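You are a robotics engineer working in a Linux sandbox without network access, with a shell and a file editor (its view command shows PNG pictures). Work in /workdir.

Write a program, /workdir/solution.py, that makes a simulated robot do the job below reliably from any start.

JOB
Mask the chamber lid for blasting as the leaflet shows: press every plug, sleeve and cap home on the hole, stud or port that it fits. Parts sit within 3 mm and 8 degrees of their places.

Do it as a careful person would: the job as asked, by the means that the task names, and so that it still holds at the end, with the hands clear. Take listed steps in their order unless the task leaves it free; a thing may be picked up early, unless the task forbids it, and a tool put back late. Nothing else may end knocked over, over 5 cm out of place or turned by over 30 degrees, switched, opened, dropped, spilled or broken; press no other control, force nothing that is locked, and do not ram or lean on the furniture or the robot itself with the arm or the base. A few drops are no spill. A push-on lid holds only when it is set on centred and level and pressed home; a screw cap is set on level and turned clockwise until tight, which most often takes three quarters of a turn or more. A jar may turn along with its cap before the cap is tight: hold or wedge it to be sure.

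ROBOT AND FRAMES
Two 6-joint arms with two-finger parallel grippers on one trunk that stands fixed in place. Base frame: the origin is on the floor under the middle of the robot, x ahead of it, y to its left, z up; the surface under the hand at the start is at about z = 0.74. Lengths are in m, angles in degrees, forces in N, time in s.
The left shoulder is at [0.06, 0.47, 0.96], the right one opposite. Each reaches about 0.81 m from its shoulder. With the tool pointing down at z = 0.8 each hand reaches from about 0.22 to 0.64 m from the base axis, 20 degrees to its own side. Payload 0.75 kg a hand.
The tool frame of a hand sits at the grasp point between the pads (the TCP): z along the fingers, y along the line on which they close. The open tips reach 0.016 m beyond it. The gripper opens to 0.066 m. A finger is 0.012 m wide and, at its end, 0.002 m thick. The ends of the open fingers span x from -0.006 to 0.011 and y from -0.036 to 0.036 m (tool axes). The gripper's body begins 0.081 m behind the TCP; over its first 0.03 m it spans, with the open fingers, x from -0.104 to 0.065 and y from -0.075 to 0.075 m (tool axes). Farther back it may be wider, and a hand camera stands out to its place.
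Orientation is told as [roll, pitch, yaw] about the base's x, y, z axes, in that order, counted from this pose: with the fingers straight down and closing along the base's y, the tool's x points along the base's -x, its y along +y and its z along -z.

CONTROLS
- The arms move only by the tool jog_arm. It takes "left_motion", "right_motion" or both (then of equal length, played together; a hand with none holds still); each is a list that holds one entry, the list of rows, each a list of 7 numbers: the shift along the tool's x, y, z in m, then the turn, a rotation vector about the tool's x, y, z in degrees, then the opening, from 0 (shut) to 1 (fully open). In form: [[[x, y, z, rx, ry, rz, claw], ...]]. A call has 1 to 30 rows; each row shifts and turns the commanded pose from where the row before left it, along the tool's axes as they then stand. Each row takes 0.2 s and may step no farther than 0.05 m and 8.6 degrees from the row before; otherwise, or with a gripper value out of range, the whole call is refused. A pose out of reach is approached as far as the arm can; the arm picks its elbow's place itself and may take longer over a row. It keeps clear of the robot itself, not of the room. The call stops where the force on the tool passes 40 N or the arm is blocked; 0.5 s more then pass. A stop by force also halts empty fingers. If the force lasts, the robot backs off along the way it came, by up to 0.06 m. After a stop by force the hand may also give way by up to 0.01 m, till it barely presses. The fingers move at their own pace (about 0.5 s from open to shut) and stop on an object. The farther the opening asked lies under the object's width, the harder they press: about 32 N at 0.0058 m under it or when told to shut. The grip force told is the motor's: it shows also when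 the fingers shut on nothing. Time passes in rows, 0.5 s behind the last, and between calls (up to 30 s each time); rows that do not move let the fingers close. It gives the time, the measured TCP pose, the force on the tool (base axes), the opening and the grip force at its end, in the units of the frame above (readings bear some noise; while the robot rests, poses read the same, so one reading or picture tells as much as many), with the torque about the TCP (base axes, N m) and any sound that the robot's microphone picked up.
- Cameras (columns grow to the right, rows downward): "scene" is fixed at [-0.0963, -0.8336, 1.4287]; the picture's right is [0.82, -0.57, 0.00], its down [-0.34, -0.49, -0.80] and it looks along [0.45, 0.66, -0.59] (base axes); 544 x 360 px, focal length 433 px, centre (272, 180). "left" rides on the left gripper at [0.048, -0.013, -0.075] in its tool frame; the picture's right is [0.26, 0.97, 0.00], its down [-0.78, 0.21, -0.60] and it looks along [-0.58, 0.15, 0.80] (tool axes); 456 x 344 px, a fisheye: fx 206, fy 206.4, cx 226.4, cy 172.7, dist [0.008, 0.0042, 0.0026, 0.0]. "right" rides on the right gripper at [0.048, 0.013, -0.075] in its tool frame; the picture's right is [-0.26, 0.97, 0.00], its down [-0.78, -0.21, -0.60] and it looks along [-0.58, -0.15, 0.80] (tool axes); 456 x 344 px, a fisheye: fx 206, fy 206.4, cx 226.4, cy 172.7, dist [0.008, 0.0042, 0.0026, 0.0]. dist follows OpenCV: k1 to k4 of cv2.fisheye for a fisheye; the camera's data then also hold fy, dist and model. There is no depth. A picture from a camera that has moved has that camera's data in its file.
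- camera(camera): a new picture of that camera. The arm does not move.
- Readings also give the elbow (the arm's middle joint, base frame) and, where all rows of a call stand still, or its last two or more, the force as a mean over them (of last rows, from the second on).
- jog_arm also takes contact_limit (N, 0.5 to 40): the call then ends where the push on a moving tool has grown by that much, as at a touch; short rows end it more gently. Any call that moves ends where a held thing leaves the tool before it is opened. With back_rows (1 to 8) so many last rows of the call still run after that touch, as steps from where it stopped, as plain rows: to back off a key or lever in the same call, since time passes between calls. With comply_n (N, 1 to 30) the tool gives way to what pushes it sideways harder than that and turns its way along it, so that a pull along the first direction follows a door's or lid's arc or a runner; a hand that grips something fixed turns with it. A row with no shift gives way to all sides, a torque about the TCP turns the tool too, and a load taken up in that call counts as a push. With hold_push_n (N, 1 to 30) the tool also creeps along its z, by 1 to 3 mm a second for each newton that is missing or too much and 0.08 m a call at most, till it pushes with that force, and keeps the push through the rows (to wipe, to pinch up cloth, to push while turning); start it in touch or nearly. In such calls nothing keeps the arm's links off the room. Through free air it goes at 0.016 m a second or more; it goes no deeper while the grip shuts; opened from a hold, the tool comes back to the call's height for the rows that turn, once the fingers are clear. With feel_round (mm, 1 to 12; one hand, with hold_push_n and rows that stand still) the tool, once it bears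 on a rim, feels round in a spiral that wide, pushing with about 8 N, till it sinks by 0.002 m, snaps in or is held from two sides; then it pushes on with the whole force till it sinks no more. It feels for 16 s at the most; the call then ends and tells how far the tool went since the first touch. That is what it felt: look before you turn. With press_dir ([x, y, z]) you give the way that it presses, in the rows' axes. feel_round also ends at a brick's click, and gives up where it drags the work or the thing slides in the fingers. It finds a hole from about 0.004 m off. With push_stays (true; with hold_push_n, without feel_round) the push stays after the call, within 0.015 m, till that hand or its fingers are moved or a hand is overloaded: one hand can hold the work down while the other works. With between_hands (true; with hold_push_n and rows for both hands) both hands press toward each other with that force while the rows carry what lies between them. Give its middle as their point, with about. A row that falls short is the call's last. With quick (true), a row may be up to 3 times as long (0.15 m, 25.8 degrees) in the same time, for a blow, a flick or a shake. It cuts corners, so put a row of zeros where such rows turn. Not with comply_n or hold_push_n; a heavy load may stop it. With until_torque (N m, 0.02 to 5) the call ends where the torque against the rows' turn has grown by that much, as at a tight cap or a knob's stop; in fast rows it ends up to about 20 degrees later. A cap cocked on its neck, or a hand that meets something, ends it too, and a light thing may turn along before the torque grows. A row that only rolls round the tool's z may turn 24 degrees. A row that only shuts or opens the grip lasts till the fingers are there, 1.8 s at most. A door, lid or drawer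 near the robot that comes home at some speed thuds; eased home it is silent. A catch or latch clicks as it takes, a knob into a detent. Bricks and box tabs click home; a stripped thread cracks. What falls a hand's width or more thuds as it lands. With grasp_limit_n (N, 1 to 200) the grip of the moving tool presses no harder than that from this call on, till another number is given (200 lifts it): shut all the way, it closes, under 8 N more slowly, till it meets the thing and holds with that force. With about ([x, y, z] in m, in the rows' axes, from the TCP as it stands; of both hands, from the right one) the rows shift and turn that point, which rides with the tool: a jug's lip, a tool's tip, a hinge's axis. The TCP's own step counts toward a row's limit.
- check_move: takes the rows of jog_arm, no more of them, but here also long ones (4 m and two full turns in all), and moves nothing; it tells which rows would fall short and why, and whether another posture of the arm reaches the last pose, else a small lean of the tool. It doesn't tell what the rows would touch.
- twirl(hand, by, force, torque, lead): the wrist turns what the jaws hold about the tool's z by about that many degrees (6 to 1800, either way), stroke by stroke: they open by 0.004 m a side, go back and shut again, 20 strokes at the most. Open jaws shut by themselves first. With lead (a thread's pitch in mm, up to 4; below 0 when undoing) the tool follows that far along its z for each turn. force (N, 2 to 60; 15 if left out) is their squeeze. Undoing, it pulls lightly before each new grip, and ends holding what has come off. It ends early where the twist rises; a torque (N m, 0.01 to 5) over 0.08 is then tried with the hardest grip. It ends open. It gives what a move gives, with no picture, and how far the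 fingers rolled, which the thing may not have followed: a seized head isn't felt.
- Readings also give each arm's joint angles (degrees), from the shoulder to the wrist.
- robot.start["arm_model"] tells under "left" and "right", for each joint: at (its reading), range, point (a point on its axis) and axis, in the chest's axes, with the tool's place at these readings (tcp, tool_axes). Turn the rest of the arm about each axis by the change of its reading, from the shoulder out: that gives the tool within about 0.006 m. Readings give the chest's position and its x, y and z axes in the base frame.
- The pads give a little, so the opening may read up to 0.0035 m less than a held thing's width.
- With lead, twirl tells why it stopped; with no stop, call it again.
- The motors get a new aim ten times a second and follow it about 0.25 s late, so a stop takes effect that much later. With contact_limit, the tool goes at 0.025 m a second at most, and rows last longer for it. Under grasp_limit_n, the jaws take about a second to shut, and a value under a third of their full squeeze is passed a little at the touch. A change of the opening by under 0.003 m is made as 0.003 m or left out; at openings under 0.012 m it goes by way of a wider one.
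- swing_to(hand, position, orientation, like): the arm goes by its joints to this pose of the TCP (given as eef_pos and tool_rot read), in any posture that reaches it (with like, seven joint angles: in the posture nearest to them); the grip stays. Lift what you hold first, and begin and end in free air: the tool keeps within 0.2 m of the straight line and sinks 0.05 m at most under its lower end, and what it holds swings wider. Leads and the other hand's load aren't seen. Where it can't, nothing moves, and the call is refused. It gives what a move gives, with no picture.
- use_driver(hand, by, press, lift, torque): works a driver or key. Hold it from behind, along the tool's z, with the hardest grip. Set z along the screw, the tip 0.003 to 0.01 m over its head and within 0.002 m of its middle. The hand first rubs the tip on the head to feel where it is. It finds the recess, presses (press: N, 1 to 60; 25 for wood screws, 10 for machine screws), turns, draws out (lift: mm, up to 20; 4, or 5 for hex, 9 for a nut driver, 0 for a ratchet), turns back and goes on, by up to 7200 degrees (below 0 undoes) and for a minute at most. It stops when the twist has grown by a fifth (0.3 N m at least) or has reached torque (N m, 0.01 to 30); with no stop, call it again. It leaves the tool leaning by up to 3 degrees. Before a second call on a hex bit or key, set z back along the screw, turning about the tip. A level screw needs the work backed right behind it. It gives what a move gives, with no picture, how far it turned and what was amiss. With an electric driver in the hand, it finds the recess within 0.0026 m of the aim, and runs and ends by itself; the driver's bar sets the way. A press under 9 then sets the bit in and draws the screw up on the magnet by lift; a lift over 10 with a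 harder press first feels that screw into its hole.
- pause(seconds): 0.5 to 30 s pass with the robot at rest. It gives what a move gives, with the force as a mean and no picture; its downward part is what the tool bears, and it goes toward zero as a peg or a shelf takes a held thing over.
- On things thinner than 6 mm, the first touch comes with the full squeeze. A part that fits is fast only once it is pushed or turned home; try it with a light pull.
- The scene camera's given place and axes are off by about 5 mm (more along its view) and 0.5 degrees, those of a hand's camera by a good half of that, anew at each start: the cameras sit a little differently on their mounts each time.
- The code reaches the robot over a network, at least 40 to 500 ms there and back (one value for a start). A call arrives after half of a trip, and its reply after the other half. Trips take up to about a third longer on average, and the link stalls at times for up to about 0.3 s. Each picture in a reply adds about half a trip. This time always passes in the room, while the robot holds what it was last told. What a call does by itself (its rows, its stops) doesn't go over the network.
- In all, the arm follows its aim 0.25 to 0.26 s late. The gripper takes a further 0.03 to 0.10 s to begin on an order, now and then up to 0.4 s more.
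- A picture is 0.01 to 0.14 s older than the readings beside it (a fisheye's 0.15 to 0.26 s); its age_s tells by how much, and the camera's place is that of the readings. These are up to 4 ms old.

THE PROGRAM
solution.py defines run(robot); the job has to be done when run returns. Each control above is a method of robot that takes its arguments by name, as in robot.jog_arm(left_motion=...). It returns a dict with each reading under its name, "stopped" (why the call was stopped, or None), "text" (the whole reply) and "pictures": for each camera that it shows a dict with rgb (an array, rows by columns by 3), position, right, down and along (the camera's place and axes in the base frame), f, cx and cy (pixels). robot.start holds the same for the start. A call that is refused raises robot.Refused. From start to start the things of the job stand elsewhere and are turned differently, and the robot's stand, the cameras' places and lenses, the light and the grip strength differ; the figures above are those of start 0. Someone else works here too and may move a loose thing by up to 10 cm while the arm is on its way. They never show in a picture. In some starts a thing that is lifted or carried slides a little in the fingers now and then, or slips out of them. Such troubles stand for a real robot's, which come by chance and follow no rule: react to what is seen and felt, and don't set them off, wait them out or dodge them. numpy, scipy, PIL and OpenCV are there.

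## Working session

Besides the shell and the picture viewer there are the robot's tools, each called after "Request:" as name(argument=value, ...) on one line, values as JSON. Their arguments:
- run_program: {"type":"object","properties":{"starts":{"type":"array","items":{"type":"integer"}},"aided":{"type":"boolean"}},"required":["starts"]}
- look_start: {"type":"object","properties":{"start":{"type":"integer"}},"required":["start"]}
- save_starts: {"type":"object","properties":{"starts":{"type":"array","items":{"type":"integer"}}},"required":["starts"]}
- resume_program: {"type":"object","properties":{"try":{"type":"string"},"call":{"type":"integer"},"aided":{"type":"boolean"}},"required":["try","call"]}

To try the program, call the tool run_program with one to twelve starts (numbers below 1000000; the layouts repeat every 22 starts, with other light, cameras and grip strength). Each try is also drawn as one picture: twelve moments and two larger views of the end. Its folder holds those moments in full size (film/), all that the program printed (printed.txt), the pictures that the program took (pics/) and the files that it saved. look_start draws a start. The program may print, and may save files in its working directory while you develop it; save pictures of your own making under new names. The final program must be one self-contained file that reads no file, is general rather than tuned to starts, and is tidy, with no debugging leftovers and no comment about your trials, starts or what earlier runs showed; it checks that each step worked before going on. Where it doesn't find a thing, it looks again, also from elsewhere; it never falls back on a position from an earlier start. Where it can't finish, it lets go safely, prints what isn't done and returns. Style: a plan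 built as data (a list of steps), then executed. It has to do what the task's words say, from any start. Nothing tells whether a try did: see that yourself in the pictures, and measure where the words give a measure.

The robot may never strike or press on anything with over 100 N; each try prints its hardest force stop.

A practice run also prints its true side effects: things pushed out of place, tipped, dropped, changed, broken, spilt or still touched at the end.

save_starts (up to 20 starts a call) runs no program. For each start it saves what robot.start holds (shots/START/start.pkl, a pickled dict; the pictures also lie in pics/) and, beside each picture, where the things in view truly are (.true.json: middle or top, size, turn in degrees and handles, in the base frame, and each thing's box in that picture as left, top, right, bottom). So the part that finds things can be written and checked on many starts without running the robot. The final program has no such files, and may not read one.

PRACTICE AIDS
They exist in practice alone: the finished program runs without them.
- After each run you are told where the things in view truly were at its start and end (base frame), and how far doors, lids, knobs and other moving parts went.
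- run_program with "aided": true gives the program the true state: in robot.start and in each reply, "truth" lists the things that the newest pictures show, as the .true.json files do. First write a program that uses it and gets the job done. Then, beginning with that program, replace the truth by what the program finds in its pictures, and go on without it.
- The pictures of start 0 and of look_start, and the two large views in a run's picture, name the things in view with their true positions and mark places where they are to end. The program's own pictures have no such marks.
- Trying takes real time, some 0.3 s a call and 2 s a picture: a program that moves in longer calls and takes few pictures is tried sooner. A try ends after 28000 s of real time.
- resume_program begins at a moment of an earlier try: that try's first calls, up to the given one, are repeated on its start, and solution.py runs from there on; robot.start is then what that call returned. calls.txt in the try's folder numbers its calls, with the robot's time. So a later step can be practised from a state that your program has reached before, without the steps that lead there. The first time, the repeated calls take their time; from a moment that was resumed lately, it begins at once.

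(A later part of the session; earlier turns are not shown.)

```bash
cd /workdir && cat src/30_lid.py src/38_space.py
```

```text
# ---------------------------------------------------------------- the lid
# The lid's frame: origin in the middle of its top, x away from the robot, y along its length, z up.

LID_HEIGHT = 0.036
LID_HALF, LID_CORNER = np.array([0.07, 0.12]), 0.015
PORT_SLANT = 28 * DEG
EDGE_NOISE, EDGE_BLOOM = 0.5, 0.35


@dataclass(eq=False)
class Seat:
    """A hole, stud or port. `mouth` (z outward) is given in the lid's frame; a part is home `sink` below it.

    `rings` are the circles that show on it: their radius, and 1 where the bright side is inside.
    """
    name: str
    kind: Kind
    mouth: np.ndarray
    rings: tuple = ()
    sink: float = 0.0
    filled: bool = False

    def __post_init__(self):
        self.home = self.mouth @ frame(None, -self.sink * EZ)

    def takes(self, kind):
        """Whether a part of this kind can stand here."""
        return kind is self.kind or (kind, self.kind) == (SMALL_PLUG, LARGE_PLUG)


def lid_seats():
    hands = (("left", 1), ("right", -1))
    seats = [Seat(f"{row} {hand} corner hole", SMALL_PLUG, frame(None, [x, s * 0.104, 0]), ((3.55 * MM, -1),))
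             for row, x in (("rear", 0.054), ("front", -0.054)) for hand, s in hands]
    seats += [Seat(f"{hand} front hole", LARGE_PLUG, frame(None, [-0.048, s * 0.052, 0]), ((5.9 * MM, -1),))
              for hand, s in (("middle", 0), *hands)]
    seats += [Seat(f"{hand} stud", SLEEVE, frame(None, [-0.008, s * 0.056, 0.022]), sink=0.022) for hand, s in hands]
    seats += [Seat("slot", SLOT_PLUG, frame(None, [-0.008, 0, 0.012]))]
    seats += [Seat(f"{hand} upright port", WIDE_CAP, frame(None, [0.038, s * 0.036, 0.0305]),
                   ((12 * MM, -1), (20 * MM, 1)), WIDE_CAP.entry) for hand, s in hands]
    seats += [Seat(f"{hand} slanted port", NARROW_CAP, frame(rot(-s * PORT_SLANT * EX), [0.006, s * 0.111, 0.0356]),
                   ((8 * MM, -1), (15 * MM, 1)), NARROW_CAP.entry) for hand, s in hands]
    return seats


def lid_edges(seats):
    """Points on the lid's visible edges, with the way from bright to dark and the face's normal."""
    points, outward = [], []
    inner = LID_HALF - LID_CORNER
    for s in (1, -1):
        points += [[s * LID_HALF[0], y, 0] for y in np.linspace(-inner[1], inner[1], 36)]
        points += [[x, s * LID_HALF[1], 0] for x in np.linspace(-inner[0], inner[0], 20)]
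        outward += [s * EX] * 36 + [s * EY] * 20
    for way in circle(1, 24):
        if abs(way[:2]).min() > 0.1:
            points.append(np.r_[np.sign(way[:2]) * inner, 0] + LID_CORNER * way)
            outward.append(way)
    faces = [EZ] * len(points)
    for seat in seats:
        for radius, sense in () if seat.filled else seat.rings:
            ways = circle(1, 10 if radius < 0.007 else 16) @ seat.mouth[:3, :3].T
            points += list(seat.mouth[:3, 3] + radius * ways)
            outward += list(sense * ways)
            faces += [seat.mouth[:3, 2]] * len(ways)
    return np.array(points), np.array(outward), np.array(faces)


def fit_lid(picture, edges, guess, spread, reaches):
    """Fits the lid's edges in a picture, starting from `guess`, the lid's frame in the camera's.

    `spread` is the guess's covariance. Gives the frame, the information that the picture holds on it,
    and the share of the visible edge points that agree.
    """
    points, outward, faces = edges
    white = picture.smooth.min(2)
    prior = np.zeros((7, 7))
    prior[:6, :6], prior[6, 6] = np.linalg.inv(spread), 1 / 0.15 ** 2
    T, bloom = guess, EDGE_BLOOM
    for reach in reaches:
        pixels = picture.pixel(apply(T, points))
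        along = picture.pixel(apply(T, points + 1e-4 * np.cross(faces, outward))) - pixels
        normals = unit(along[:, ::-1] * [-1, 1])
        facing = (unit(inverse(T)[:3, 3] - points) * faces).sum(1) > 0.12
        visible = facing & picture.shows(pixels)
        if reach > 6:
            visible &= (abs(points[:, :2]) > LID_HALF - LID_CORNER / 2).any(1) & (points[:, 2] == 0)
        offsets, sound = find_edges(picture, white, pixels, normals, reach, 18)
        use = sound & visible
        J = np.c_[edge_slopes(picture, T, points[use], normals[use]), np.ones(use.sum())]
        drift, step = np.r_[untwist(inverse(guess) @ T), bloom - EDGE_BLOOM], np.zeros(7)
        for scale in (reach, reach / 2, reach / 4, reach / 5, reach / 5):
            miss = offsets[use] - bloom - J @ step
            weights = 1 / (1 + (miss / max(scale, 0.4)) ** 2) ** 2 / max(EDGE_NOISE, reach / 3) ** 2
            information = J.T @ (J * weights[:, None])
            step = np.linalg.solve(information + prior, J.T @ (weights * (offsets[use] - bloom)) - prior @ drift)
        T, bloom = T @ twist(step), bloom + step[6]
    information[6, 6] += prior[6, 6]
    information = information[:6, :6] - np.outer(information[:6, 6], information[6, :6]) / information[6, 6]
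    return T, information, (abs(miss) < 0.8).sum() / max(visible.sum(), 60)


class Calibration:
    """The lid's place, and each arm's joint offsets and camera mount, fitted to the views of the lid."""

    ARM_SPREAD = np.r_[np.array([2.5, 1.5, 1.5, 5, 2, 2]) * DEG, [0.3 * DEG] * 3, [2.5 * MM] * 3]
    FLOOR = np.diag(np.r_[[0.08 * DEG] * 3, [0.25 * MM] * 3] ** 2)
    SLOT = {"left": 4, "right": 16}

    def __init__(self, lid):
        self.start = np.r_[rotvec(lid[:3, :3])[2], lid[:3, 3], np.zeros(24)]
        self.prior = np.diag(np.r_[5 * DEG, 0.02, 0.02, 0.004, self.ARM_SPREAD, self.ARM_SPREAD] ** -2.0)
        self.x = self.start.copy()
        self.covariance = np.linalg.inv(self.prior)
        self.views = []

    def lid(self, x=None):
        x = self.x if x is None else x
        return frame(rot(x[0] * EZ), x[1:4])

    def offsets(self, side, x=None):
        return (self.x if x is None else x)[self.SLOT[side]:][:6]

    def mount(self, side, x=None):
        return CAMERA_MOUNT[side] @ twist((self.x if x is None else x)[self.SLOT[side] + 6:])

    def tool(self, side, q, x=None):
        """The tool's true frame at these joint readings."""
        return forward(side, q + self.offsets(side, x))

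    def camera(self, side, q, x=None):
        return self.tool(side, q, x) @ self.mount(side, x)

    def _lid_in_camera(self, side, q, x):
        return inverse(self.camera(side, q, x)) @ self.lid(x)

    def _linearised(self, side, q):
        T = self._lid_in_camera(side, q, self.x)
        back, J = inverse(T), np.zeros((6, len(self.x)))
        for k in (*range(4), *range(self.SLOT[side], self.SLOT[side] + 12)):
            D = back @ self._lid_in_camera(side, q, self.x + 1e-6 * np.eye(len(self.x))[k])
            J[:, k] = np.array([D[2, 1], D[0, 2], D[1, 0], *D[:3, 3]]) / 1e-6
        return T, J

    def pin(self):
        """Keeps the lid where it is now thought to be, so that all else can be mapped against it."""
        self.start[:4] = self.x[:4]
        self.prior[:4, :4] *= 1e4

    def expect(self, side, q):
        """The lid's frame in the camera's at these joint readings, and its covariance."""
        T, J = self._linearised(side, q)
        return T, J @ self.covariance @ J.T + self.FLOOR

    def add(self, side, q, T, information):
        weight = np.linalg.inv(np.linalg.inv(information + np.eye(6)) + self.FLOOR)
        self.views.append((side, q, T, weight))
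        for _ in range(2):
            H, g = self.prior.copy(), self.prior @ (self.start - self.x)
            for side, q, T, weight in self.views:
                expected, J = self._linearised(side, q)
                miss = untwist(inverse(expected) @ T)
                weight = weight / (1 + (miss @ weight @ miss / 40) * (len(self.views) > 4))
                H += J.T @ weight @ J
                g += J.T @ weight @ miss
            self.covariance = np.linalg.inv(H)
            self.x = self.x + self.covariance @ g


# ---------------------------------------------------------------- room for the hand

PAD_MIDDLE, FINGER_TIP = 3.7 * MM, 15.7 * MM
FINGER = np.array([[15.7, -1.3, 8.7, 0, 2], [0, -6.3, 12, 1.2, 9], [-20, -14, 18.5, 2.7, 18],
                   [-48, -27, 28, 5, 27], [-72, -23, 23, 6, 31]]) * MM
HAND_BLOCKS = np.array([[[-74, -26, 14, -75, -40], [-100, -40, 25, -75, -40]],
                        [[-74, -26, 14, 40, 75], [-100, -40, 25, 40, 75]],
                        [[-74, -27, 27, -40, 40], [-100, -40, 27, -40, 40]],
                        [[-70, 38, 56, -24, 24], [-85, 27, 64, -24, 24]],
                        [[-102, -106, -96, -24, 24], [-120, -112, -55, -24, 24]],
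                        [[-120, -112, -40, -24, 24], [-136, -85, -40, -24, 24]],
                        [[-100, -40, 22, -26, 26], [-160, -40, 22, -26, 26]],
                        [[-160, -28, 28, -28, 28], [-230, -28, 28, -28, 28]]]) * MM
FOREARM_BLOCKS = np.array([[[z, -28, 28, -28, 28], [z - 70, -28, 28, -28, 28]] for z in (0, -70, -140)]) * MM


def skin(block):
    """Points on the surface of a block that is given by its two ends, each as (z, x from, x to, y from, y to)."""
    steps = np.linspace(0, 1, 5)
    grid = np.array([p for p in itertools.product(steps, repeat=3) if 0 in p or 1 in p])
    z, x0, x1, y0, y1 = (block[0] + grid[:, 2:] * (block[1] - block[0])).T
    return np.stack([x0 + grid[:, 0] * (x1 - x0), y0 + grid[:, 1] * (y1 - y0), z], 1)


def finger_skins(opening):
    return np.array([(skin(FINGER[k:k + 2]) + opening / 2 * EY) * [1, sense, 1]
                     for k in range(len(FINGER) - 1) for sense in (1, -1)])


BODY_SKINS, FOREARM_SKINS = (np.array([skin(block) for block in blocks]) for blocks in (HAND_BLOCKS, FOREARM_BLOCKS))
HAND_MARGINS = np.r_[np.repeat([0.5, 1.5, 2.5, 3], 2), [4] * len(HAND_BLOCKS)] * MM


def box_distance(points, half, corner):
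    """Signed distance to boxes whose upright edges are rounded by `corner`."""
    over = abs(points) - half
    x, y, z = over[..., 0] + corner, over[..., 1] + corner, over[..., 2]
    flat = np.hypot(np.maximum(x, 0), np.maximum(y, 0)) + np.minimum(np.maximum(x, y), 0) - corner
    return np.hypot(np.maximum(flat, 0), np.maximum(z, 0)) + np.minimum(np.maximum(flat, z), 0)


def post(T, half_x, half_y, low, high, corner=0.0):
    """A solid along the z axis of T: its frame, half size and corner radius."""
    return T @ frame(None, (low + high) / 2 * EZ), np.array([half_x, half_y, (high - low) / 2]), corner


def pillar(T, radius, low, high):
    return post(T, radius, radius, low, high, radius)


def piece_solids(kind, T):
    return [post(T, *piece.max(0)[:2], piece[:, 2].min(), piece[:, 2].max(), piece[:, 0].max() * kind.round)
            for piece in kind.pieces]


def lid_solids(lid, seats):
    solids = [post(lid, *LID_HALF, -LID_HEIGHT, 0, LID_CORNER), post(lid, 0.062, 0.138, -LID_HEIGHT, -0.026)]
    for seat in seats:
        mouth = lid @ seat.mouth
        if seat.kind is SLEEVE:
            solids.append(pillar(mouth, 0.004, -seat.sink, 0))
        elif seat.kind is SLOT_PLUG:
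            solids.append(post(mouth, 0.01, 0.022, -0.012, 0))
        elif seat.sink:
            solids.append(pillar(mouth, seat.rings[-1][0], -0.045, 0))
        if seat.filled:
            solids += piece_solids(seat.kind, lid @ seat.home)
    return solids


class Space:
    """Solids that the arm keeps clear of."""

    def __init__(self, solids):
        poses, self.half, self.corner = (np.array(column) for column in zip(*solids))
        self.back = inverse(poses)

    def distance(self, points):
        """From each point to the nearest solid."""
        local = np.einsum("sij,...j->...si", self.back[:, :3, :3], points) + self.back[:, :3, 3]
        return box_distance(local, self.half, self.corner).min(-1)

    def blocks(self, eyes, points, margin=0.0):
        """Whether the solids, taken as boxes grown by the margin, cut the lines from the eyes to the points."""
        start, end = (np.einsum("sij,...j->...si", self.back[:, :3, :3], p) + self.back[:, :3, 3] for p in (eyes, points))
        first, second = ((sense * (self.half + margin) - start) / (end - start + 1e-12) for sense in (1, -1))
        enter, leave = np.minimum(first, second).max(-1), np.maximum(first, second).min(-1)
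        return ((enter < leave) & (enter < 1) & (leave > 0)).any(-1)

    def gap(self, frames, skins, margins, enough):
        """For each frame, the least room beyond their margins that the skins have, up to `enough`."""
        least = np.full(len(frames), enough)
        if not len(frames):
            return least
        middles = skins.mean(1)
        reach = np.linalg.norm(skins - middles[:, None], axis=2).max(1) + margins + enough
        centres = middles @ frames[:, :3, :3].swapaxes(1, 2) + frames[:, None, :3, 3]
        low, high = centres.min((0, 1)), centres.max((0, 1))
        near = box_distance(self.back[:, :3] @ np.r_[(low + high) / 2, 1], self.half, self.corner)
        for s in np.flatnonzero(near < np.linalg.norm(high - low) / 2 + reach.max()):
            f, k = np.nonzero(box_distance(apply(self.back[s], centres), self.half[s], self.corner[s]) < reach)
            local = self.back[s] @ frames[f]
            points = skins[k] @ local[:, :3, :3].swapaxes(1, 2) + local[:, None, :3, 3]
            np.minimum.at(least, f, box_distance(points, self.half[s], self.corner[s]).min(1) - margins[k])
        return least

    def arm_gap(self, side, q, opening, enough, load=None):
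        """The room round the forearm, the hand and its load (a skin) at each of these true joint angles."""
        frames = chain(side, q)
        skins, margins = np.vstack([finger_skins(opening), BODY_SKINS]), HAND_MARGINS
        if load is not None:
            skins, margins = np.vstack([skins, load[None]]), np.r_[margins, 0]
        return np.minimum(self.gap(frames[-1], skins, margins, enough),
                          self.gap(frames[4], FOREARM_SKINS, np.full(len(FOREARM_SKINS), 6 * MM), enough))


LEAFLET_HALF, LEAFLET_LEAN = 0.21, 26 * DEG
BAR_HEIGHT = 0.014
BARS_HALF = (np.array([0.015, 0.091]), np.array([0.017, 0.0755]))
BENCH = post(np.eye(4), 2, 2, 0, BENCH_Z)


def leaflet_marks():
    """Marks along the foot and the lower sides of the leaning card, whose frame lies in the middle of its foot."""
    along = np.linspace(-LEAFLET_HALF + 0.01, LEAFLET_HALF - 0.01, 40)
    rows = [(x, y, height, weight / 160) for y in along
            for x, height, weight in ((-0.006, 0, -1), (-0.014, 0, -1), (0.006, 0.012, 1), (0.015, 0.03, 1))]
    rows += [(height * np.tan(LEAFLET_LEAN), sense * (LEAFLET_HALF + out), height, -np.sign(out) / 32)
             for height in (0.012, 0.03, 0.06, 0.1) for sense in (1, -1) for out in (-0.014, -0.006, 0.006, 0.014)]
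    return np.array(rows)


def leaflet_solid(foot):
    """The card and the room behind it."""
    return post(foot @ spun(EY, LEAFLET_LEAN) @ frame(None, 0.09 * EX), 0.095, LEAFLET_HALF + 0.008, 0, 0.305)
```

```bash
cd /workdir && cat src/40_arm.py src/45_world.py
```

```text
# ---------------------------------------------------------------- moving an arm

FULL_OPENING = 0.066
JOINT_STIFFNESS = np.array([43.0, 365.0, 345.0, 60.0, 170.0, 20.0])
PRESS_STIFFNESS = np.array([60.0, 245.0, 245.0, 40.0, 100.0, 30.0])
JOINT_FRICTION = np.array([0.29, 0.14, 0.2, 0.1, 0.1, 0.3]) * DEG
LOAD_FRICTION = np.array([0.0, 0.51, 0.42, 0.2, 0.5, 0.0])
JOINT_LOW = np.array([-170, -98, 24, -165, 14, -168]) * DEG
JOINT_HIGH = np.array([170, 70.2, 165, 165, 121, 168]) * DEG
PARKED = np.array([0, -20, 110, 0, 90, 0]) * DEG
ROLL = np.eye(6)[5]
EASE = np.array([0.3, 0.2, 0.3, 0.7, 0.7, 0.0]) ** 2
ROOMY = 16 * MM
GAZE = 16 * DEG
STAND_CORNER = np.array([0.13, 0.81])
HAND_BALLS = np.array([[0, -30, -70, 102], [0, 30, -70, 102], [-100, 0, -120, 70], [-40, -60, -120, 70],
                       [-40, 60, -120, 70], [0, 0, -200, 102], [0, 0, -20, 88]]) * MM


def clear_of_robot(side, q):
    """Whether the hand keeps the distance from the stand and from its own arm's foot that the robot asks for."""
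    T = forward(side, q)
    balls = HAND_BALLS[:, :3] @ T[..., :3, :3].swapaxes(-1, -2) + T[..., None, :3, 3]
    stand = np.linalg.norm(np.maximum(balls[..., ::2] - STAND_CORNER, 0), axis=-1)
    foot = balls - SHOULDER[side]
    foot[..., 2] = np.maximum(foot[..., 2], 0)
    return (np.minimum(stand, np.linalg.norm(foot, axis=-1) - 0.065) > HAND_BALLS[:, 3] + 6 * MM).all(-1)


class Arm:
    """One arm. Its joints lag behind their aims by sag and friction, which every move allows for."""

    def __init__(self, robot, side, calibration):
        self.robot, self.side, self.calibration = robot, side, calibration
        self.claw = 1.0
        self.load = None
        self.snaps = 0
        self.learned = np.zeros((2, 6))
        self.note(robot.start)
        self.reset_aim()

    def note(self, reply):
        """Takes the joint angles from a reply, refined by its finer reading of the tool's pose."""
        side = self.side
        turn = Rotation.from_euler("xyz", reply[f"{side}_tool_rot"], degrees=True).as_matrix()
        read = frame(turn, reply[f"{side}_eef_pos"]) @ TOOL_DOWN
        q = np.array(reply[f"{side}_joint angles"])[[0, 1, 3, 4, 5, 6]] * DEG * JOINT_SENSE[side]
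        T = forward(side, q)
        miss = np.r_[read[:3, 3] - T[:3, 3], rotvec(read[:3, :3] @ T[:3, :3].T)]
        spread = np.r_[[0.12 * MM] * 3, [0.05 * DEG] * 3]
        J = jacobian(side, q) / spread[:, None]
        self.q = q + np.linalg.solve(J.T @ J + np.eye(6) / (0.04 * DEG) ** 2, J.T @ (miss / spread))
        self.opening = reply[f"{side}_opening"]
        self.force = np.array(reply[f"{side}_ft_force"])
        self.torques = jacobian(side, self.q).T @ np.r_[self.force, reply[f"{side}_moment"]]
        self.snaps += any("heard" in line and "snap" in line for line in reply["text"].splitlines())
        self.reply = reply

    @property
    def offsets(self):
        return self.calibration.offsets(self.side)

    @property
    def pose(self):
        return self.calibration.tool(self.side, self.q)

    @property
    def parked(self):
        return abs(self.q - PARKED).max() < 5 * DEG

    def joints(self, T):
        """The joint readings at which the tool truly has these frames; NaN where it can't."""
        q = joints_for(self.side, T) - self.offsets
        allowed = ((q > JOINT_LOW) & (q < JOINT_HIGH)).all(-1) & clear_of_robot(self.side, q)
        return np.where(allowed[..., None], q, np.nan)

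    def lag(self, q, ways):
        """Readings minus aims for joints that slide these ways (from -1 to 1)."""
        sag = gravity_torque(self.side, q) / JOINT_STIFFNESS
        learned = (self.learned[0] * (1 - ways) + self.learned[1] * (1 + ways)) / 2
        return sag - ways * (JOINT_FRICTION + LOAD_FRICTION * abs(sag)) + learned

    def reset_aim(self):
        """Gives the robot an absolute aim at the present place, so that the aim is known exactly."""
        self.aim = self.q - self.lag(self.q, np.zeros(6))
        T = forward(self.side, self.aim)
        like = np.insert(self.aim * JOINT_SENSE[self.side] / DEG, 2, 0.0)
        angles = Rotation.from_matrix((T @ TOOL_DOWN)[:3, :3]).as_euler("xyz", degrees=True)
        try:
            self.note(self.robot.swing_to(hand=self.side, position=T[:3, 3].tolist(), orientation=angles.tolist(),
                                          like=like.tolist()))
        except self.robot.Refused:
            self.aim = self.q

    def play(self, aims, still=0, **options):
        """Leads the aim through these joint angles in rows that the robot accepts; tells whether it got through."""
        rows = []
        for aim in aims:
            count = 1
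            while True:
                frames = forward(self.side, np.linspace(self.aim, aim, count + 1))
                steps = np.array([untwist(step) for step in inverse(frames[:-1]) @ frames[1:]])
                size = max(np.linalg.norm(steps[:, 3:], axis=1).max() / 0.045,
                           np.linalg.norm(steps[:, :3], axis=1).max() / (8.2 * DEG),
                           abs(aim - self.aim).max() / count / (12 * DEG))
                if size <= 1:
                    break
                count = int(count * size) + 1
            rows += [[*step[3:], *(step[:3] / DEG), self.claw] for step in steps]
            self.aim = aim
        rows += [[0] * 6 + [self.claw]] * still
        for first in range(0, len(rows), 30):
            part = [[float(value) for value in row] for row in rows[first:first + 30]]
            self.note(self.robot.jog_arm(**{f"{self.side}_motion": [part]}, **options))
            if self.reply["stopped"] or "out of reach" in self.reply["text"]:
                self.reset_aim()
                return False
        return True

    def follow(self, path, still=0, free=True, beyond=0.0):
        """Moves through these joint readings, first taking up the joints' slack; in free air it learns the lag.

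        The aims lie `beyond` those that would do in free air.
        """
        ways = [np.zeros(6)]
        for step in np.diff(np.vstack([self.q, path]), axis=0):
            ways.append(np.clip(ways[-1] + step / (0.15 * DEG), -1, 1))
        aims = [q - self.lag(q, way) for q, way in zip(path, ways[1:])]
        # The controller ignores tiny changes of its aim; a slight roll of the wrist makes it take them up.
        aims[-1:] = [aims[-1] + 1.2 * DEG * ROLL, aims[-1]]
        through = self.play(np.array([self.q - self.lag(self.q, 0.8 * ways[1]), *aims]) + beyond, still)
        if through and free:
            miss = np.clip(self.q - path[-1], -0.5 * DEG, 0.5 * DEG)
            self.learned += 0.45 * miss * [ways[-1] < -0.9, ways[-1] > 0.9]
            self.learned = np.clip(self.learned, -0.7 * DEG, 0.7 * DEG)
        return through

    def paths_to(self, goal):
        """Paths to these joint readings: straight or arched, then by the joints alone, then drawn in."""
        start, end = (self.calibration.tool(self.side, q)[:3, 3] for q in (self.q, goal))
        for style, heights in (("line", (0, 0.02, 0.04, 0.07, 0.1, 0.14)), ("joints", (0, 0.04, 0.08, 0.15)),
                               ("drawn in", (0.1, 0.2, 0.3))):
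            for height in heights:
                count = int(max(abs(goal - self.q).max() / (8 * DEG), (np.linalg.norm(end - start) + 2 * height) / 0.03))
                share = (1 - np.cos(np.linspace(0, np.pi, 2 * count + 5)))[1:, None] / 2
                arch = height * (4 * share * (1 - share)) ** 0.6
                path = self.q + share * (goal - self.q)
                if style == "line":
                    tools = self.calibration.tool(self.side, path)
                    tools[:, :3, 3] = start + share * (end - start) + arch * EZ
                    path = self.joints(tools)
                elif style == "joints":
                    path[:, 1:2] -= arch / 0.5
                else:
                    path[:, 1:3] += arch / 0.3 * (PARKED - path)[:, 1:3]
                smooth = abs(np.diff(np.vstack([self.q, path]), axis=0)).max() < 20 * DEG
                if smooth and clear_of_robot(self.side, path[2:-2]).all():
                    yield path

    def room(self, space, q):
        opening, load = (self.opening, self.load.skin) if self.load else (self.claw * FULL_OPENING, None)
        return space.arm_gap(self.side, q + self.offsets, opening, ROOMY, load)

    def go(self, goal, space, still=0):
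        """Travels to these joint readings by the first path that leaves room enough."""
        if not np.isfinite(goal).all():
            return False
        ends = self.room(space, np.array([self.q, goal]))
        best = (-np.inf, None)
        for path in self.paths_to(goal):
            spare = self.room(space, path).min() - ends.min()
            best = max(best, (spare, path), key=lambda item: item[0])
            if spare > -2 * MM:
                break
        if best[0] + ends.min() < min(ends.min() - 2 * MM, 3 * MM):
            return False
        return self.follow(best[1][1::2], still)

    def slide(self, T, free=True, still=0):
        """Moves the tool straight to a frame close by."""
        start = self.pose
        turn, shift = rotvec(start[:3, :3].T @ T[:3, :3]), T[:3, 3] - start[:3, 3]
        count = int(min(np.linalg.norm(shift) / (3 * MM), 5)) + 1
        shares = np.sin(np.linspace(0, np.pi / 2, count + 1))[1:]
        frames = np.array([shifted(start @ frame(rot(share * turn)), share * shift) for share in shares])
        path = joints_for(self.side, frames) - self.offsets
        return bool(abs(path - self.q).max() < 50 * DEG) and self.follow(path, still, free)

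    def settle(self, T, point, tolerance, tries=6):
        """Nudges the tool, mostly by the wrist, till a point on it lies as it would at T, within `tolerance`.

        `tolerance` is a matrix that takes a miss to a length of 1 at the limit.
        """
        for attempt in range(tries):
            miss = apply(T, point) - apply(self.pose, point)
            if np.linalg.norm(tolerance @ miss) < 1 + 0.15 * attempt:
                return True
            if np.linalg.norm(self.force) > 15:
                break
            if np.linalg.norm(miss) > 4 * MM:
                self.slide(T)
            else:
                J = tolerance @ jacobian(self.side, self.q + self.offsets, point)[:3] * DEG
                step = EASE * (J.T @ np.linalg.solve((J * EASE) @ J.T + 0.1 * np.eye(3), tolerance @ miss))
                self.follow([self.q + step * DEG])
        return np.linalg.norm(tolerance @ (apply(T, point) - apply(self.pose, point))) < 2.5

    def bear(self, point, force, radius=0.0, centre=None):
        """Leads the aim so that the tool bears this force at a point, and no side load.

        With a radius, the point meanwhile spirals out that far from a centre and in again.
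        """
        up, J = unit(force), jacobian(self.side, self.q + self.offsets, point)[:3]
        if not radius:
            aim = self.aim + 0.8 * (self.torques - J.T @ force) / PRESS_STIFFNESS
            return self.play([aim + DEG * ROLL, aim], 1)
        shift = np.zeros(3) if centre is None else centre - apply(self.pose, point)
        radii = radius * np.interp(np.arange(24), (0, 8, 16, 23), (0.2, 1, 1, 0))
        shifts = shift - (shift @ up) * up + radii[:, None] * np.tile(circle(1, 8), (3, 1)) @ turn_onto(EZ, up).T
        path = self.q + shifts @ np.linalg.solve((J * EASE) @ J.T, J * EASE)
        flutter = np.outer(np.r_[np.arange(24) % 2, 0, 0], 1.2 * DEG * ROLL)
        return self.follow(path, 1, False, flutter - J.T @ force / PRESS_STIFFNESS)

    def drag(self, tools, weight):
        """Takes the tool through these frames, bearing down with about this force on what it meets."""
        path = joints_for(self.side, tools) - self.offsets
        beyond = -jacobian(self.side, self.q + self.offsets)[2] * weight / PRESS_STIFFNESS
        return self.follow(np.vstack([np.linspace(*pair, 3)[1:] for pair in zip(path, path[1:])]), 1, False, beyond)

    def relax(self):
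        return self.play([self.q - self.lag(self.q, np.zeros(6))], 1)

    def set_jaws(self, opening):
        self.claw = float(np.clip(opening / FULL_OPENING, 0, 1))
        self.play([], 3)

    def look(self):
        picture = Picture(self.robot.camera(camera=self.side)["pictures"][self.side])
        picture.taken = self.side, self.q
        picture.pose = self.calibration.camera(*picture.taken)
        picture.hide(apply(self.pose, finger_skins(self.opening)))
        return picture

    def viewpoints(self, space, target, distance, tilts=(8, 22, 36, 50)):
        """Joint readings from which the camera sees a point, the ways from it to the camera, and their drawbacks."""
        azimuth, tilt, roll = (a.ravel() * DEG for a in np.meshgrid(np.arange(0, 360, 20), tilts, np.arange(0, 360, 30)))
        cameras = shifted(spun(EZ, azimuth) @ spun(EY, tilt) @ frame(rot(np.pi * EX), distance * EZ)
                          @ spun(EZ, roll) @ spun(EX, -GAZE), target)
        tools = cameras @ inverse(CAMERA_MOUNT[self.side])
        q, eyes = self.joints(tools), cameras[:, :3, 3]
        good = np.flatnonzero(np.isfinite(q[:, 0]) & ~space.blocks(eyes, target + 0.06 * (eyes - target)))
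        good = good[self.room(space, q[good]) > 0.8 * ROOMY]
        return q[good], unit(eyes[good] - target), strain(q[good]) + (1 + tools[good, 2, 2]) ** 2 * 4


# ---------------------------------------------------------------- what lies on the bench

WORK_HALF_WIDTH = 0.56
LID_MARKS = plate_marks(LID_HALF, LID_HEIGHT, 0.028)
WALL_MARKS = np.array([(x, y, height, weight / 80) for y in np.linspace(-0.18, 0.18, 40)
                       for x, height, weight in ((-0.008, 0, -1), (-0.02, 0, -1), (0, 0.012, 1), (0, 0.03, 1))])


@dataclass(eq=False)
class Part:
    """A loose part. `distance` is that of the nearest view of it, `hole` the seat that it stands in, if any.

    `hollow` is the evidence that a sleeve's open end is the one that its frame takes for it.
    """
    kind: Kind
    pose: np.ndarray
    distance: float
    hole: Seat = None
    hollow: float = 0.0
    failures: int = 0

    @property
    def middle(self):
        return apply(self.pose, self.kind.middle)

    @property
    def usual(self):
        """Whether the part rests in the commonest way of its kind."""
        return abs(self.pose[2, 2] - np.cos(self.kind.rests[0][1] * DEG)) < 0.2

    def move(self, pose):
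        """Takes a newly measured frame; a sleeve or cap keeps what is known of its ends."""
        alike = pose[:3, 2] @ self.pose[:3, 2]
        self.pose = pose @ self.kind.end_for_end if self.kind in (SLEEVE, *CAPS) and alike < -0.5 else pose
        self.hollow *= abs(alike) > 0.8


def cover(picture, kind, poses, slack):
    """For each pose, how well the part's silhouette covers its colour (1 at best) when slid by up to `slack`."""
    middle = apply(poses[0], kind.middle)
    scale = picture.focal[0] / picture.range_to(middle)
    margin, size = int(slack * scale) + 1, int(1.25 * np.linalg.norm(kind.half) * scale) + 4
    corner = picture.project(middle).round() - size
    pixels = corner + np.moveaxis(np.mgrid[-margin:2 * size + margin, -margin:2 * size + margin][::-1], 0, -1)
    seen = picture.shows(pixels)
    colour = (picture.sample(picture.score(kind.colour), pixels) * seen).astype(np.float32)
    found = []
    for pose in poses:
        mask = np.zeros((2 * size, 2 * size), np.uint8)
        for piece in kind.pieces:
            corners = (16 * (picture.project(apply(pose, piece)) - corner)).astype(np.int32)
            cv2.fillConvexPoly(mask, cv2.convexHull(corners), 1, shift=4)
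        halo = cv2.dilate(mask, np.ones((3, 3)), iterations=int(4 * MM * scale) + 1).astype(np.float32)
        both, own, near = (cv2.matchTemplate(image.astype(np.float32), shape.astype(np.float32), cv2.TM_CCORR)
                           for image, shape in ((colour, mask), (seen, mask), (colour, halo)))
        scores = both / np.maximum(own + near - both, 0.4 * mask.sum() + 1)
        row, column = np.unravel_index(scores.argmax(), scores.shape)
        found.append((float(scores.max()), picture.project(middle) + (column - margin, row - margin)))
    return found


def fit_lying(picture, kind, guess, reaches):
    """Fits a part that rests on something level; gives its frame and how well it agrees, from 0 to 1."""
    spread = spread_about(guess, frame(None, apply(guess, kind.middle)), (1, 1, 12), (6, 6, 1))
    pose, share = fit_part([picture], kind, guess, spread, reaches)
    return pose, min(share + 0.15, cover(picture, kind, [pose], 0)[0][0])


def recognise(picture, kind, pixel, level):
    """Tries every way for a part to lie at this pixel; gives the best frame and how well it agrees."""
    poses = []
    for rest in kind.rests:
        height = apply(kind.resting(rest, 0, np.zeros(3)), kind.middle)[2]
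        place = picture.on_level(pixel, level + height) - height * EZ
        turns = (0,) if kind.round and rest[1] % 180 == 0 else range(0, 360, 15)
        poses += [kind.resting(rest, turn * DEG, place) for turn in turns]
    fits = []
    for (_, centre), pose in sorted(zip(cover(picture, kind, poses, 7 * MM), poses), key=lambda item: -item[0][0])[:3]:
        middle = apply(pose, kind.middle)
        fits.append(fit_lying(picture, kind, shifted(pose, picture.on_level(centre, middle[2]) - middle), (4, 3, 2, 2)))
    return max(fits, key=lambda item: item[1])


class World:
    """All that is known of the lid, the things that stand round it and the loose parts."""

    def __init__(self, lid, leaflet):
        self.calibration = Calibration(lid)
        self.seats = lid_seats()
        self.leaflet = leaflet
        self.wall = []
        self.bars = []
        self.parts = []
        self.mat = np.zeros((0, 3))

    @property
    def lid(self):
        return self.calibration.lid()

    def loose(self, kind):
        return [part for part in self.parts if part.kind is kind]

    def fixtures(self):
        return [leaflet_solid(self.leaflet), *self.wall, *lid_solids(self.lid, self.seats),
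                *(post(bar, *half, 0, BAR_HEIGHT) for bar, half in self.bars)]

    def things(self, without=None):
        loose = [solid for part in self.parts if part is not without for solid in piece_solids(part.kind, part.pose)]
        return self.fixtures() + loose

    def space(self, without=None):
        return Space([BENCH, *self.things(without)])

    def free_spots(self, without=None):
        """Roomy places on the mat: one handy for each arm, and one that both arms reach."""
        room = np.minimum(Space(self.things(without)).distance(self.mat + 6 * MM * EZ), 0.08)
        room -= 0.03 * np.linalg.norm(self.mat - self.lid[:3, 3], axis=1)
        reach = np.array([np.linalg.norm((self.mat - SHOULDER[side])[:, :2], axis=1) for side in SIDES])
        return [self.mat[np.argmax(room - drawback)]
                for drawback in (*(0.15 * abs(reach - 0.44)), 0.6 * np.maximum(reach.max(0) - 0.54, 0))]

    def read_lid(self, arm, picture):
        """Improves the calibration by this picture; gives the lid's frame as the picture shows it, or None."""
        guess, spread = self.calibration.expect(arm.side, arm.q)
        doubt = np.sqrt(np.trace(spread[3:, 3:]) + 0.01 * np.trace(spread[:3, :3]))
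        reaches = (14, 10, 7, 5, 3, 2)[0 if doubt > 12 * MM else 1 if doubt > 2 * MM else 3:]
        if doubt > 12 * MM:
            turns = rotvec(self.lid[:3, :3])[2] + np.arange(-10, 11, 2) * DEG
            foot, _ = spot([picture], LID_MARKS, self.lid[:2, 3], (0.06, 0.06), turns, 0.003)
            guess = inverse(picture.pose) @ shifted(foot, LID_HEIGHT * EZ)
        edges = lid_edges(self.seats)
        clear = ~Space(lid_solids(np.eye(4), self.seats)[2:]).blocks(inverse(guess)[:3, 3], edges[0], -1 * MM)
        T, information, share = fit_lid(picture, [column[clear] for column in edges], guess, 4 * spread, reaches)
        if share < (0.42 if doubt > 4 * MM else 0.3):
            return None
        self.calibration.add(arm.side, arm.q, T, information)
        picture.pose = self.calibration.camera(arm.side, arm.q)
        return picture.pose @ T

    def read_fixtures(self, pictures):
        """Finds the mat, the leaflet, the wall and the two bars."""
        grid = apply(self.lid, np.moveaxis(np.mgrid[-0.3:0.2:0.01, -0.5:0.5:0.01, 0:1], 0, -1)[:, :, 0]) * [1, 1, 0]
        mat = (mosaic(pictures, grid + BENCH_Z * EZ) < -0.3).astype(np.uint8)
        mat = cv2.erode(cv2.morphologyEx(cv2.medianBlur(mat, 3), cv2.MORPH_CLOSE, np.ones((9, 9))), np.ones((11, 11)))
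        self.mat = grid[mat > 0] + BENCH_Z * EZ
        turn = rotvec(self.lid[:3, :3])[2]
        self.leaflet, _ = spot(pictures, leaflet_marks(), self.leaflet[:2, 3], (0.06, 0.08),
                               turn + np.arange(-16, 17) * DEG, 0.003)
        wall, score = spot(pictures, WALL_MARKS, apply(self.lid, [0.33, 0.25, 0])[:2], (0.17, 0),
                           turn + np.arange(-10, 11) * DEG)
        self.wall = [post(wall @ frame(None, 0.1 * EX), 0.105, 1.5, 0, 0.6)] * (score > 0.9)
        for half, sense in zip(BARS_HALF, (1, -1)):
            bar, score = spot(pictures, plate_marks(half, BAR_HEIGHT, 0.012), apply(self.lid, [-0.05, sense * 0.31, 0])[:2],
                              (0.16, 0.14), np.arange(-90, 90, 2) * DEG, 0.002)
            self.bars += [(bar, half)] * (score > 1.1)

    def read_parts(self, picture, on_lid=False):
        """Adds the parts that this picture shows, refits those that it shows better, and drops those gone."""
        fixtures, eye = Space(self.fixtures()), picture.pose[:3, 3]
        level, bounds = (self.lid[2, 3], LID_HALF + 0.03) if on_lid else (BENCH_Z, (1, WORK_HALF_WIDTH))
        self.parts = [part for part in self.parts if not self._is_gone(picture, part)]
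        for kind in KINDS:
            pixels = np.argwhere((picture.score(kind.colour) > 0.5) & (picture.hidden == 0))[:, ::-1]
            places = picture.on_level(pixels, level + 6 * MM)
            near = (picture.range_to(places) < 0.42) & (abs(apply(inverse(self.lid), places)[:, :2]) < bounds).all(1)
            pixels = pixels[near][on_lid | ~fixtures.blocks(eye, places[near], 1.5 * MM)]
            mask = np.zeros_like(picture.hidden)
            mask[pixels[:, 1], pixels[:, 0]] = 1
            count, labels, stats, centres = cv2.connectedComponentsWithStats(
                cv2.morphologyEx(mask, cv2.MORPH_OPEN, np.ones((3, 3))))
            small, middling, large = np.sort(2 * kind.half)
            low, high = HUES.get(kind.colour, (-np.inf, np.inf))
            for k in range(1, count):
                place = picture.on_level(centres[k], level + 8 * MM)
                area = stats[k, cv2.CC_STAT_AREA] * (picture.range_to(place) / picture.focal[0]) ** 2
                if (0.3 * small * middling < area < 2.6 * middling * large
                        and low < np.percentile(hue_of(picture.smooth[labels == k]), 12) < high):
                    (self._take_in_on_lid if on_lid else self._take_in)(picture, kind, centres[k], place)

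    def _is_gone(self, picture, part):
        pixels = picture.project(part.middle + 0.4 * (apply(part.pose, part.kind.points[::7]) - part.middle))
        return (not part.hole and picture.range_to(part.middle) < 0.3 and picture.shows(pixels).all()
                and not self.space(part).blocks(picture.pose[:3, 3], part.middle, 3 * MM)
                and picture.sample(picture.score(part.kind.colour), pixels[None]).max() < 0.3)

    def _take_in(self, picture, kind, pixel, place):
        distance, size, eye = picture.range_to(place), np.linalg.norm(kind.half), picture.pose[:3, 3]
        if any(part.kind is kind and np.linalg.norm(part.middle - place) < size / 2 and part.distance < distance
               for part in self.parts):
            return
        pose, quality = recognise(picture, kind, pixel, BENCH_Z)
        fixtures, points, middle = Space(self.fixtures()), apply(pose, kind.points), apply(pose, kind.middle)
        whole = (picture.shows(picture.project(points)) & ~fixtures.blocks(eye, points)).mean()
        ring = np.r_[middle[:2], BENCH_Z] + circle(size + 12 * MM, 24)
        ring = picture.project(ring[~fixtures.blocks(eye, ring, 2 * MM)])
        on_mat = (picture.sample(picture.paleness[0], ring[None])[0] < -0.3)[picture.shows(ring)] if len(ring) else []
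        if quality < 0.62 or whole < 0.7 or fixtures.distance(points).min() < -3 * MM:
            return
        if len(on_mat) < 4 or on_mat.mean() < 0.5:
            return
        if kind is SLEEVE and (len(on_mat) < 8 or on_mat.mean() < 0.72 or whole < 0.9):
            return
        found = Part(kind, pose, distance + 0.5 * max(0.85 - quality, 0) + 0.6 * (1 - whole))
        found.distance += 0.06 * (not found.usual)
        self._list(found)

    def _take_in_on_lid(self, picture, kind, pixel, place):
        if kind is SLEEVE:
            return
        options = []
        for seat in self.seats:
            pose = self.lid @ seat.home @ frame(None, 2 * MM * EZ)
            middle = apply(pose, kind.proud.middle)
            if seat.takes(kind) and np.linalg.norm(picture.on_level(pixel, middle[2]) - middle) < 9 * MM:
                if seat.filled:
                    return
                options.append((pose, fit_lying(picture, kind.proud, pose, (4, 3, 2, 2))[1] + 0.1, seat))
        options.append((*recognise(picture, kind, pixel, self.lid[2, 3]), None))
        pose, quality, hole = max(options, key=lambda option: option[1])
        found = Part(kind, pose, picture.range_to(place), hole)
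        if quality > 0.62 and (hole or (abs(apply(inverse(self.lid), found.middle)[:2]) < LID_HALF).all()):
            self._list(found)

    def _list(self, found):
        twins = [part for part in self.parts if part.kind is found.kind
                 and np.linalg.norm(part.middle - found.middle) < 1.1 * np.linalg.norm(part.kind.half)]
        if not twins:
            self.parts.append(found)
        elif found.distance < twins[0].distance and not twins[0].hole:
            twins[0].move(found.pose)
            twins[0].distance, twins[0].hole = found.distance, found.hole
```

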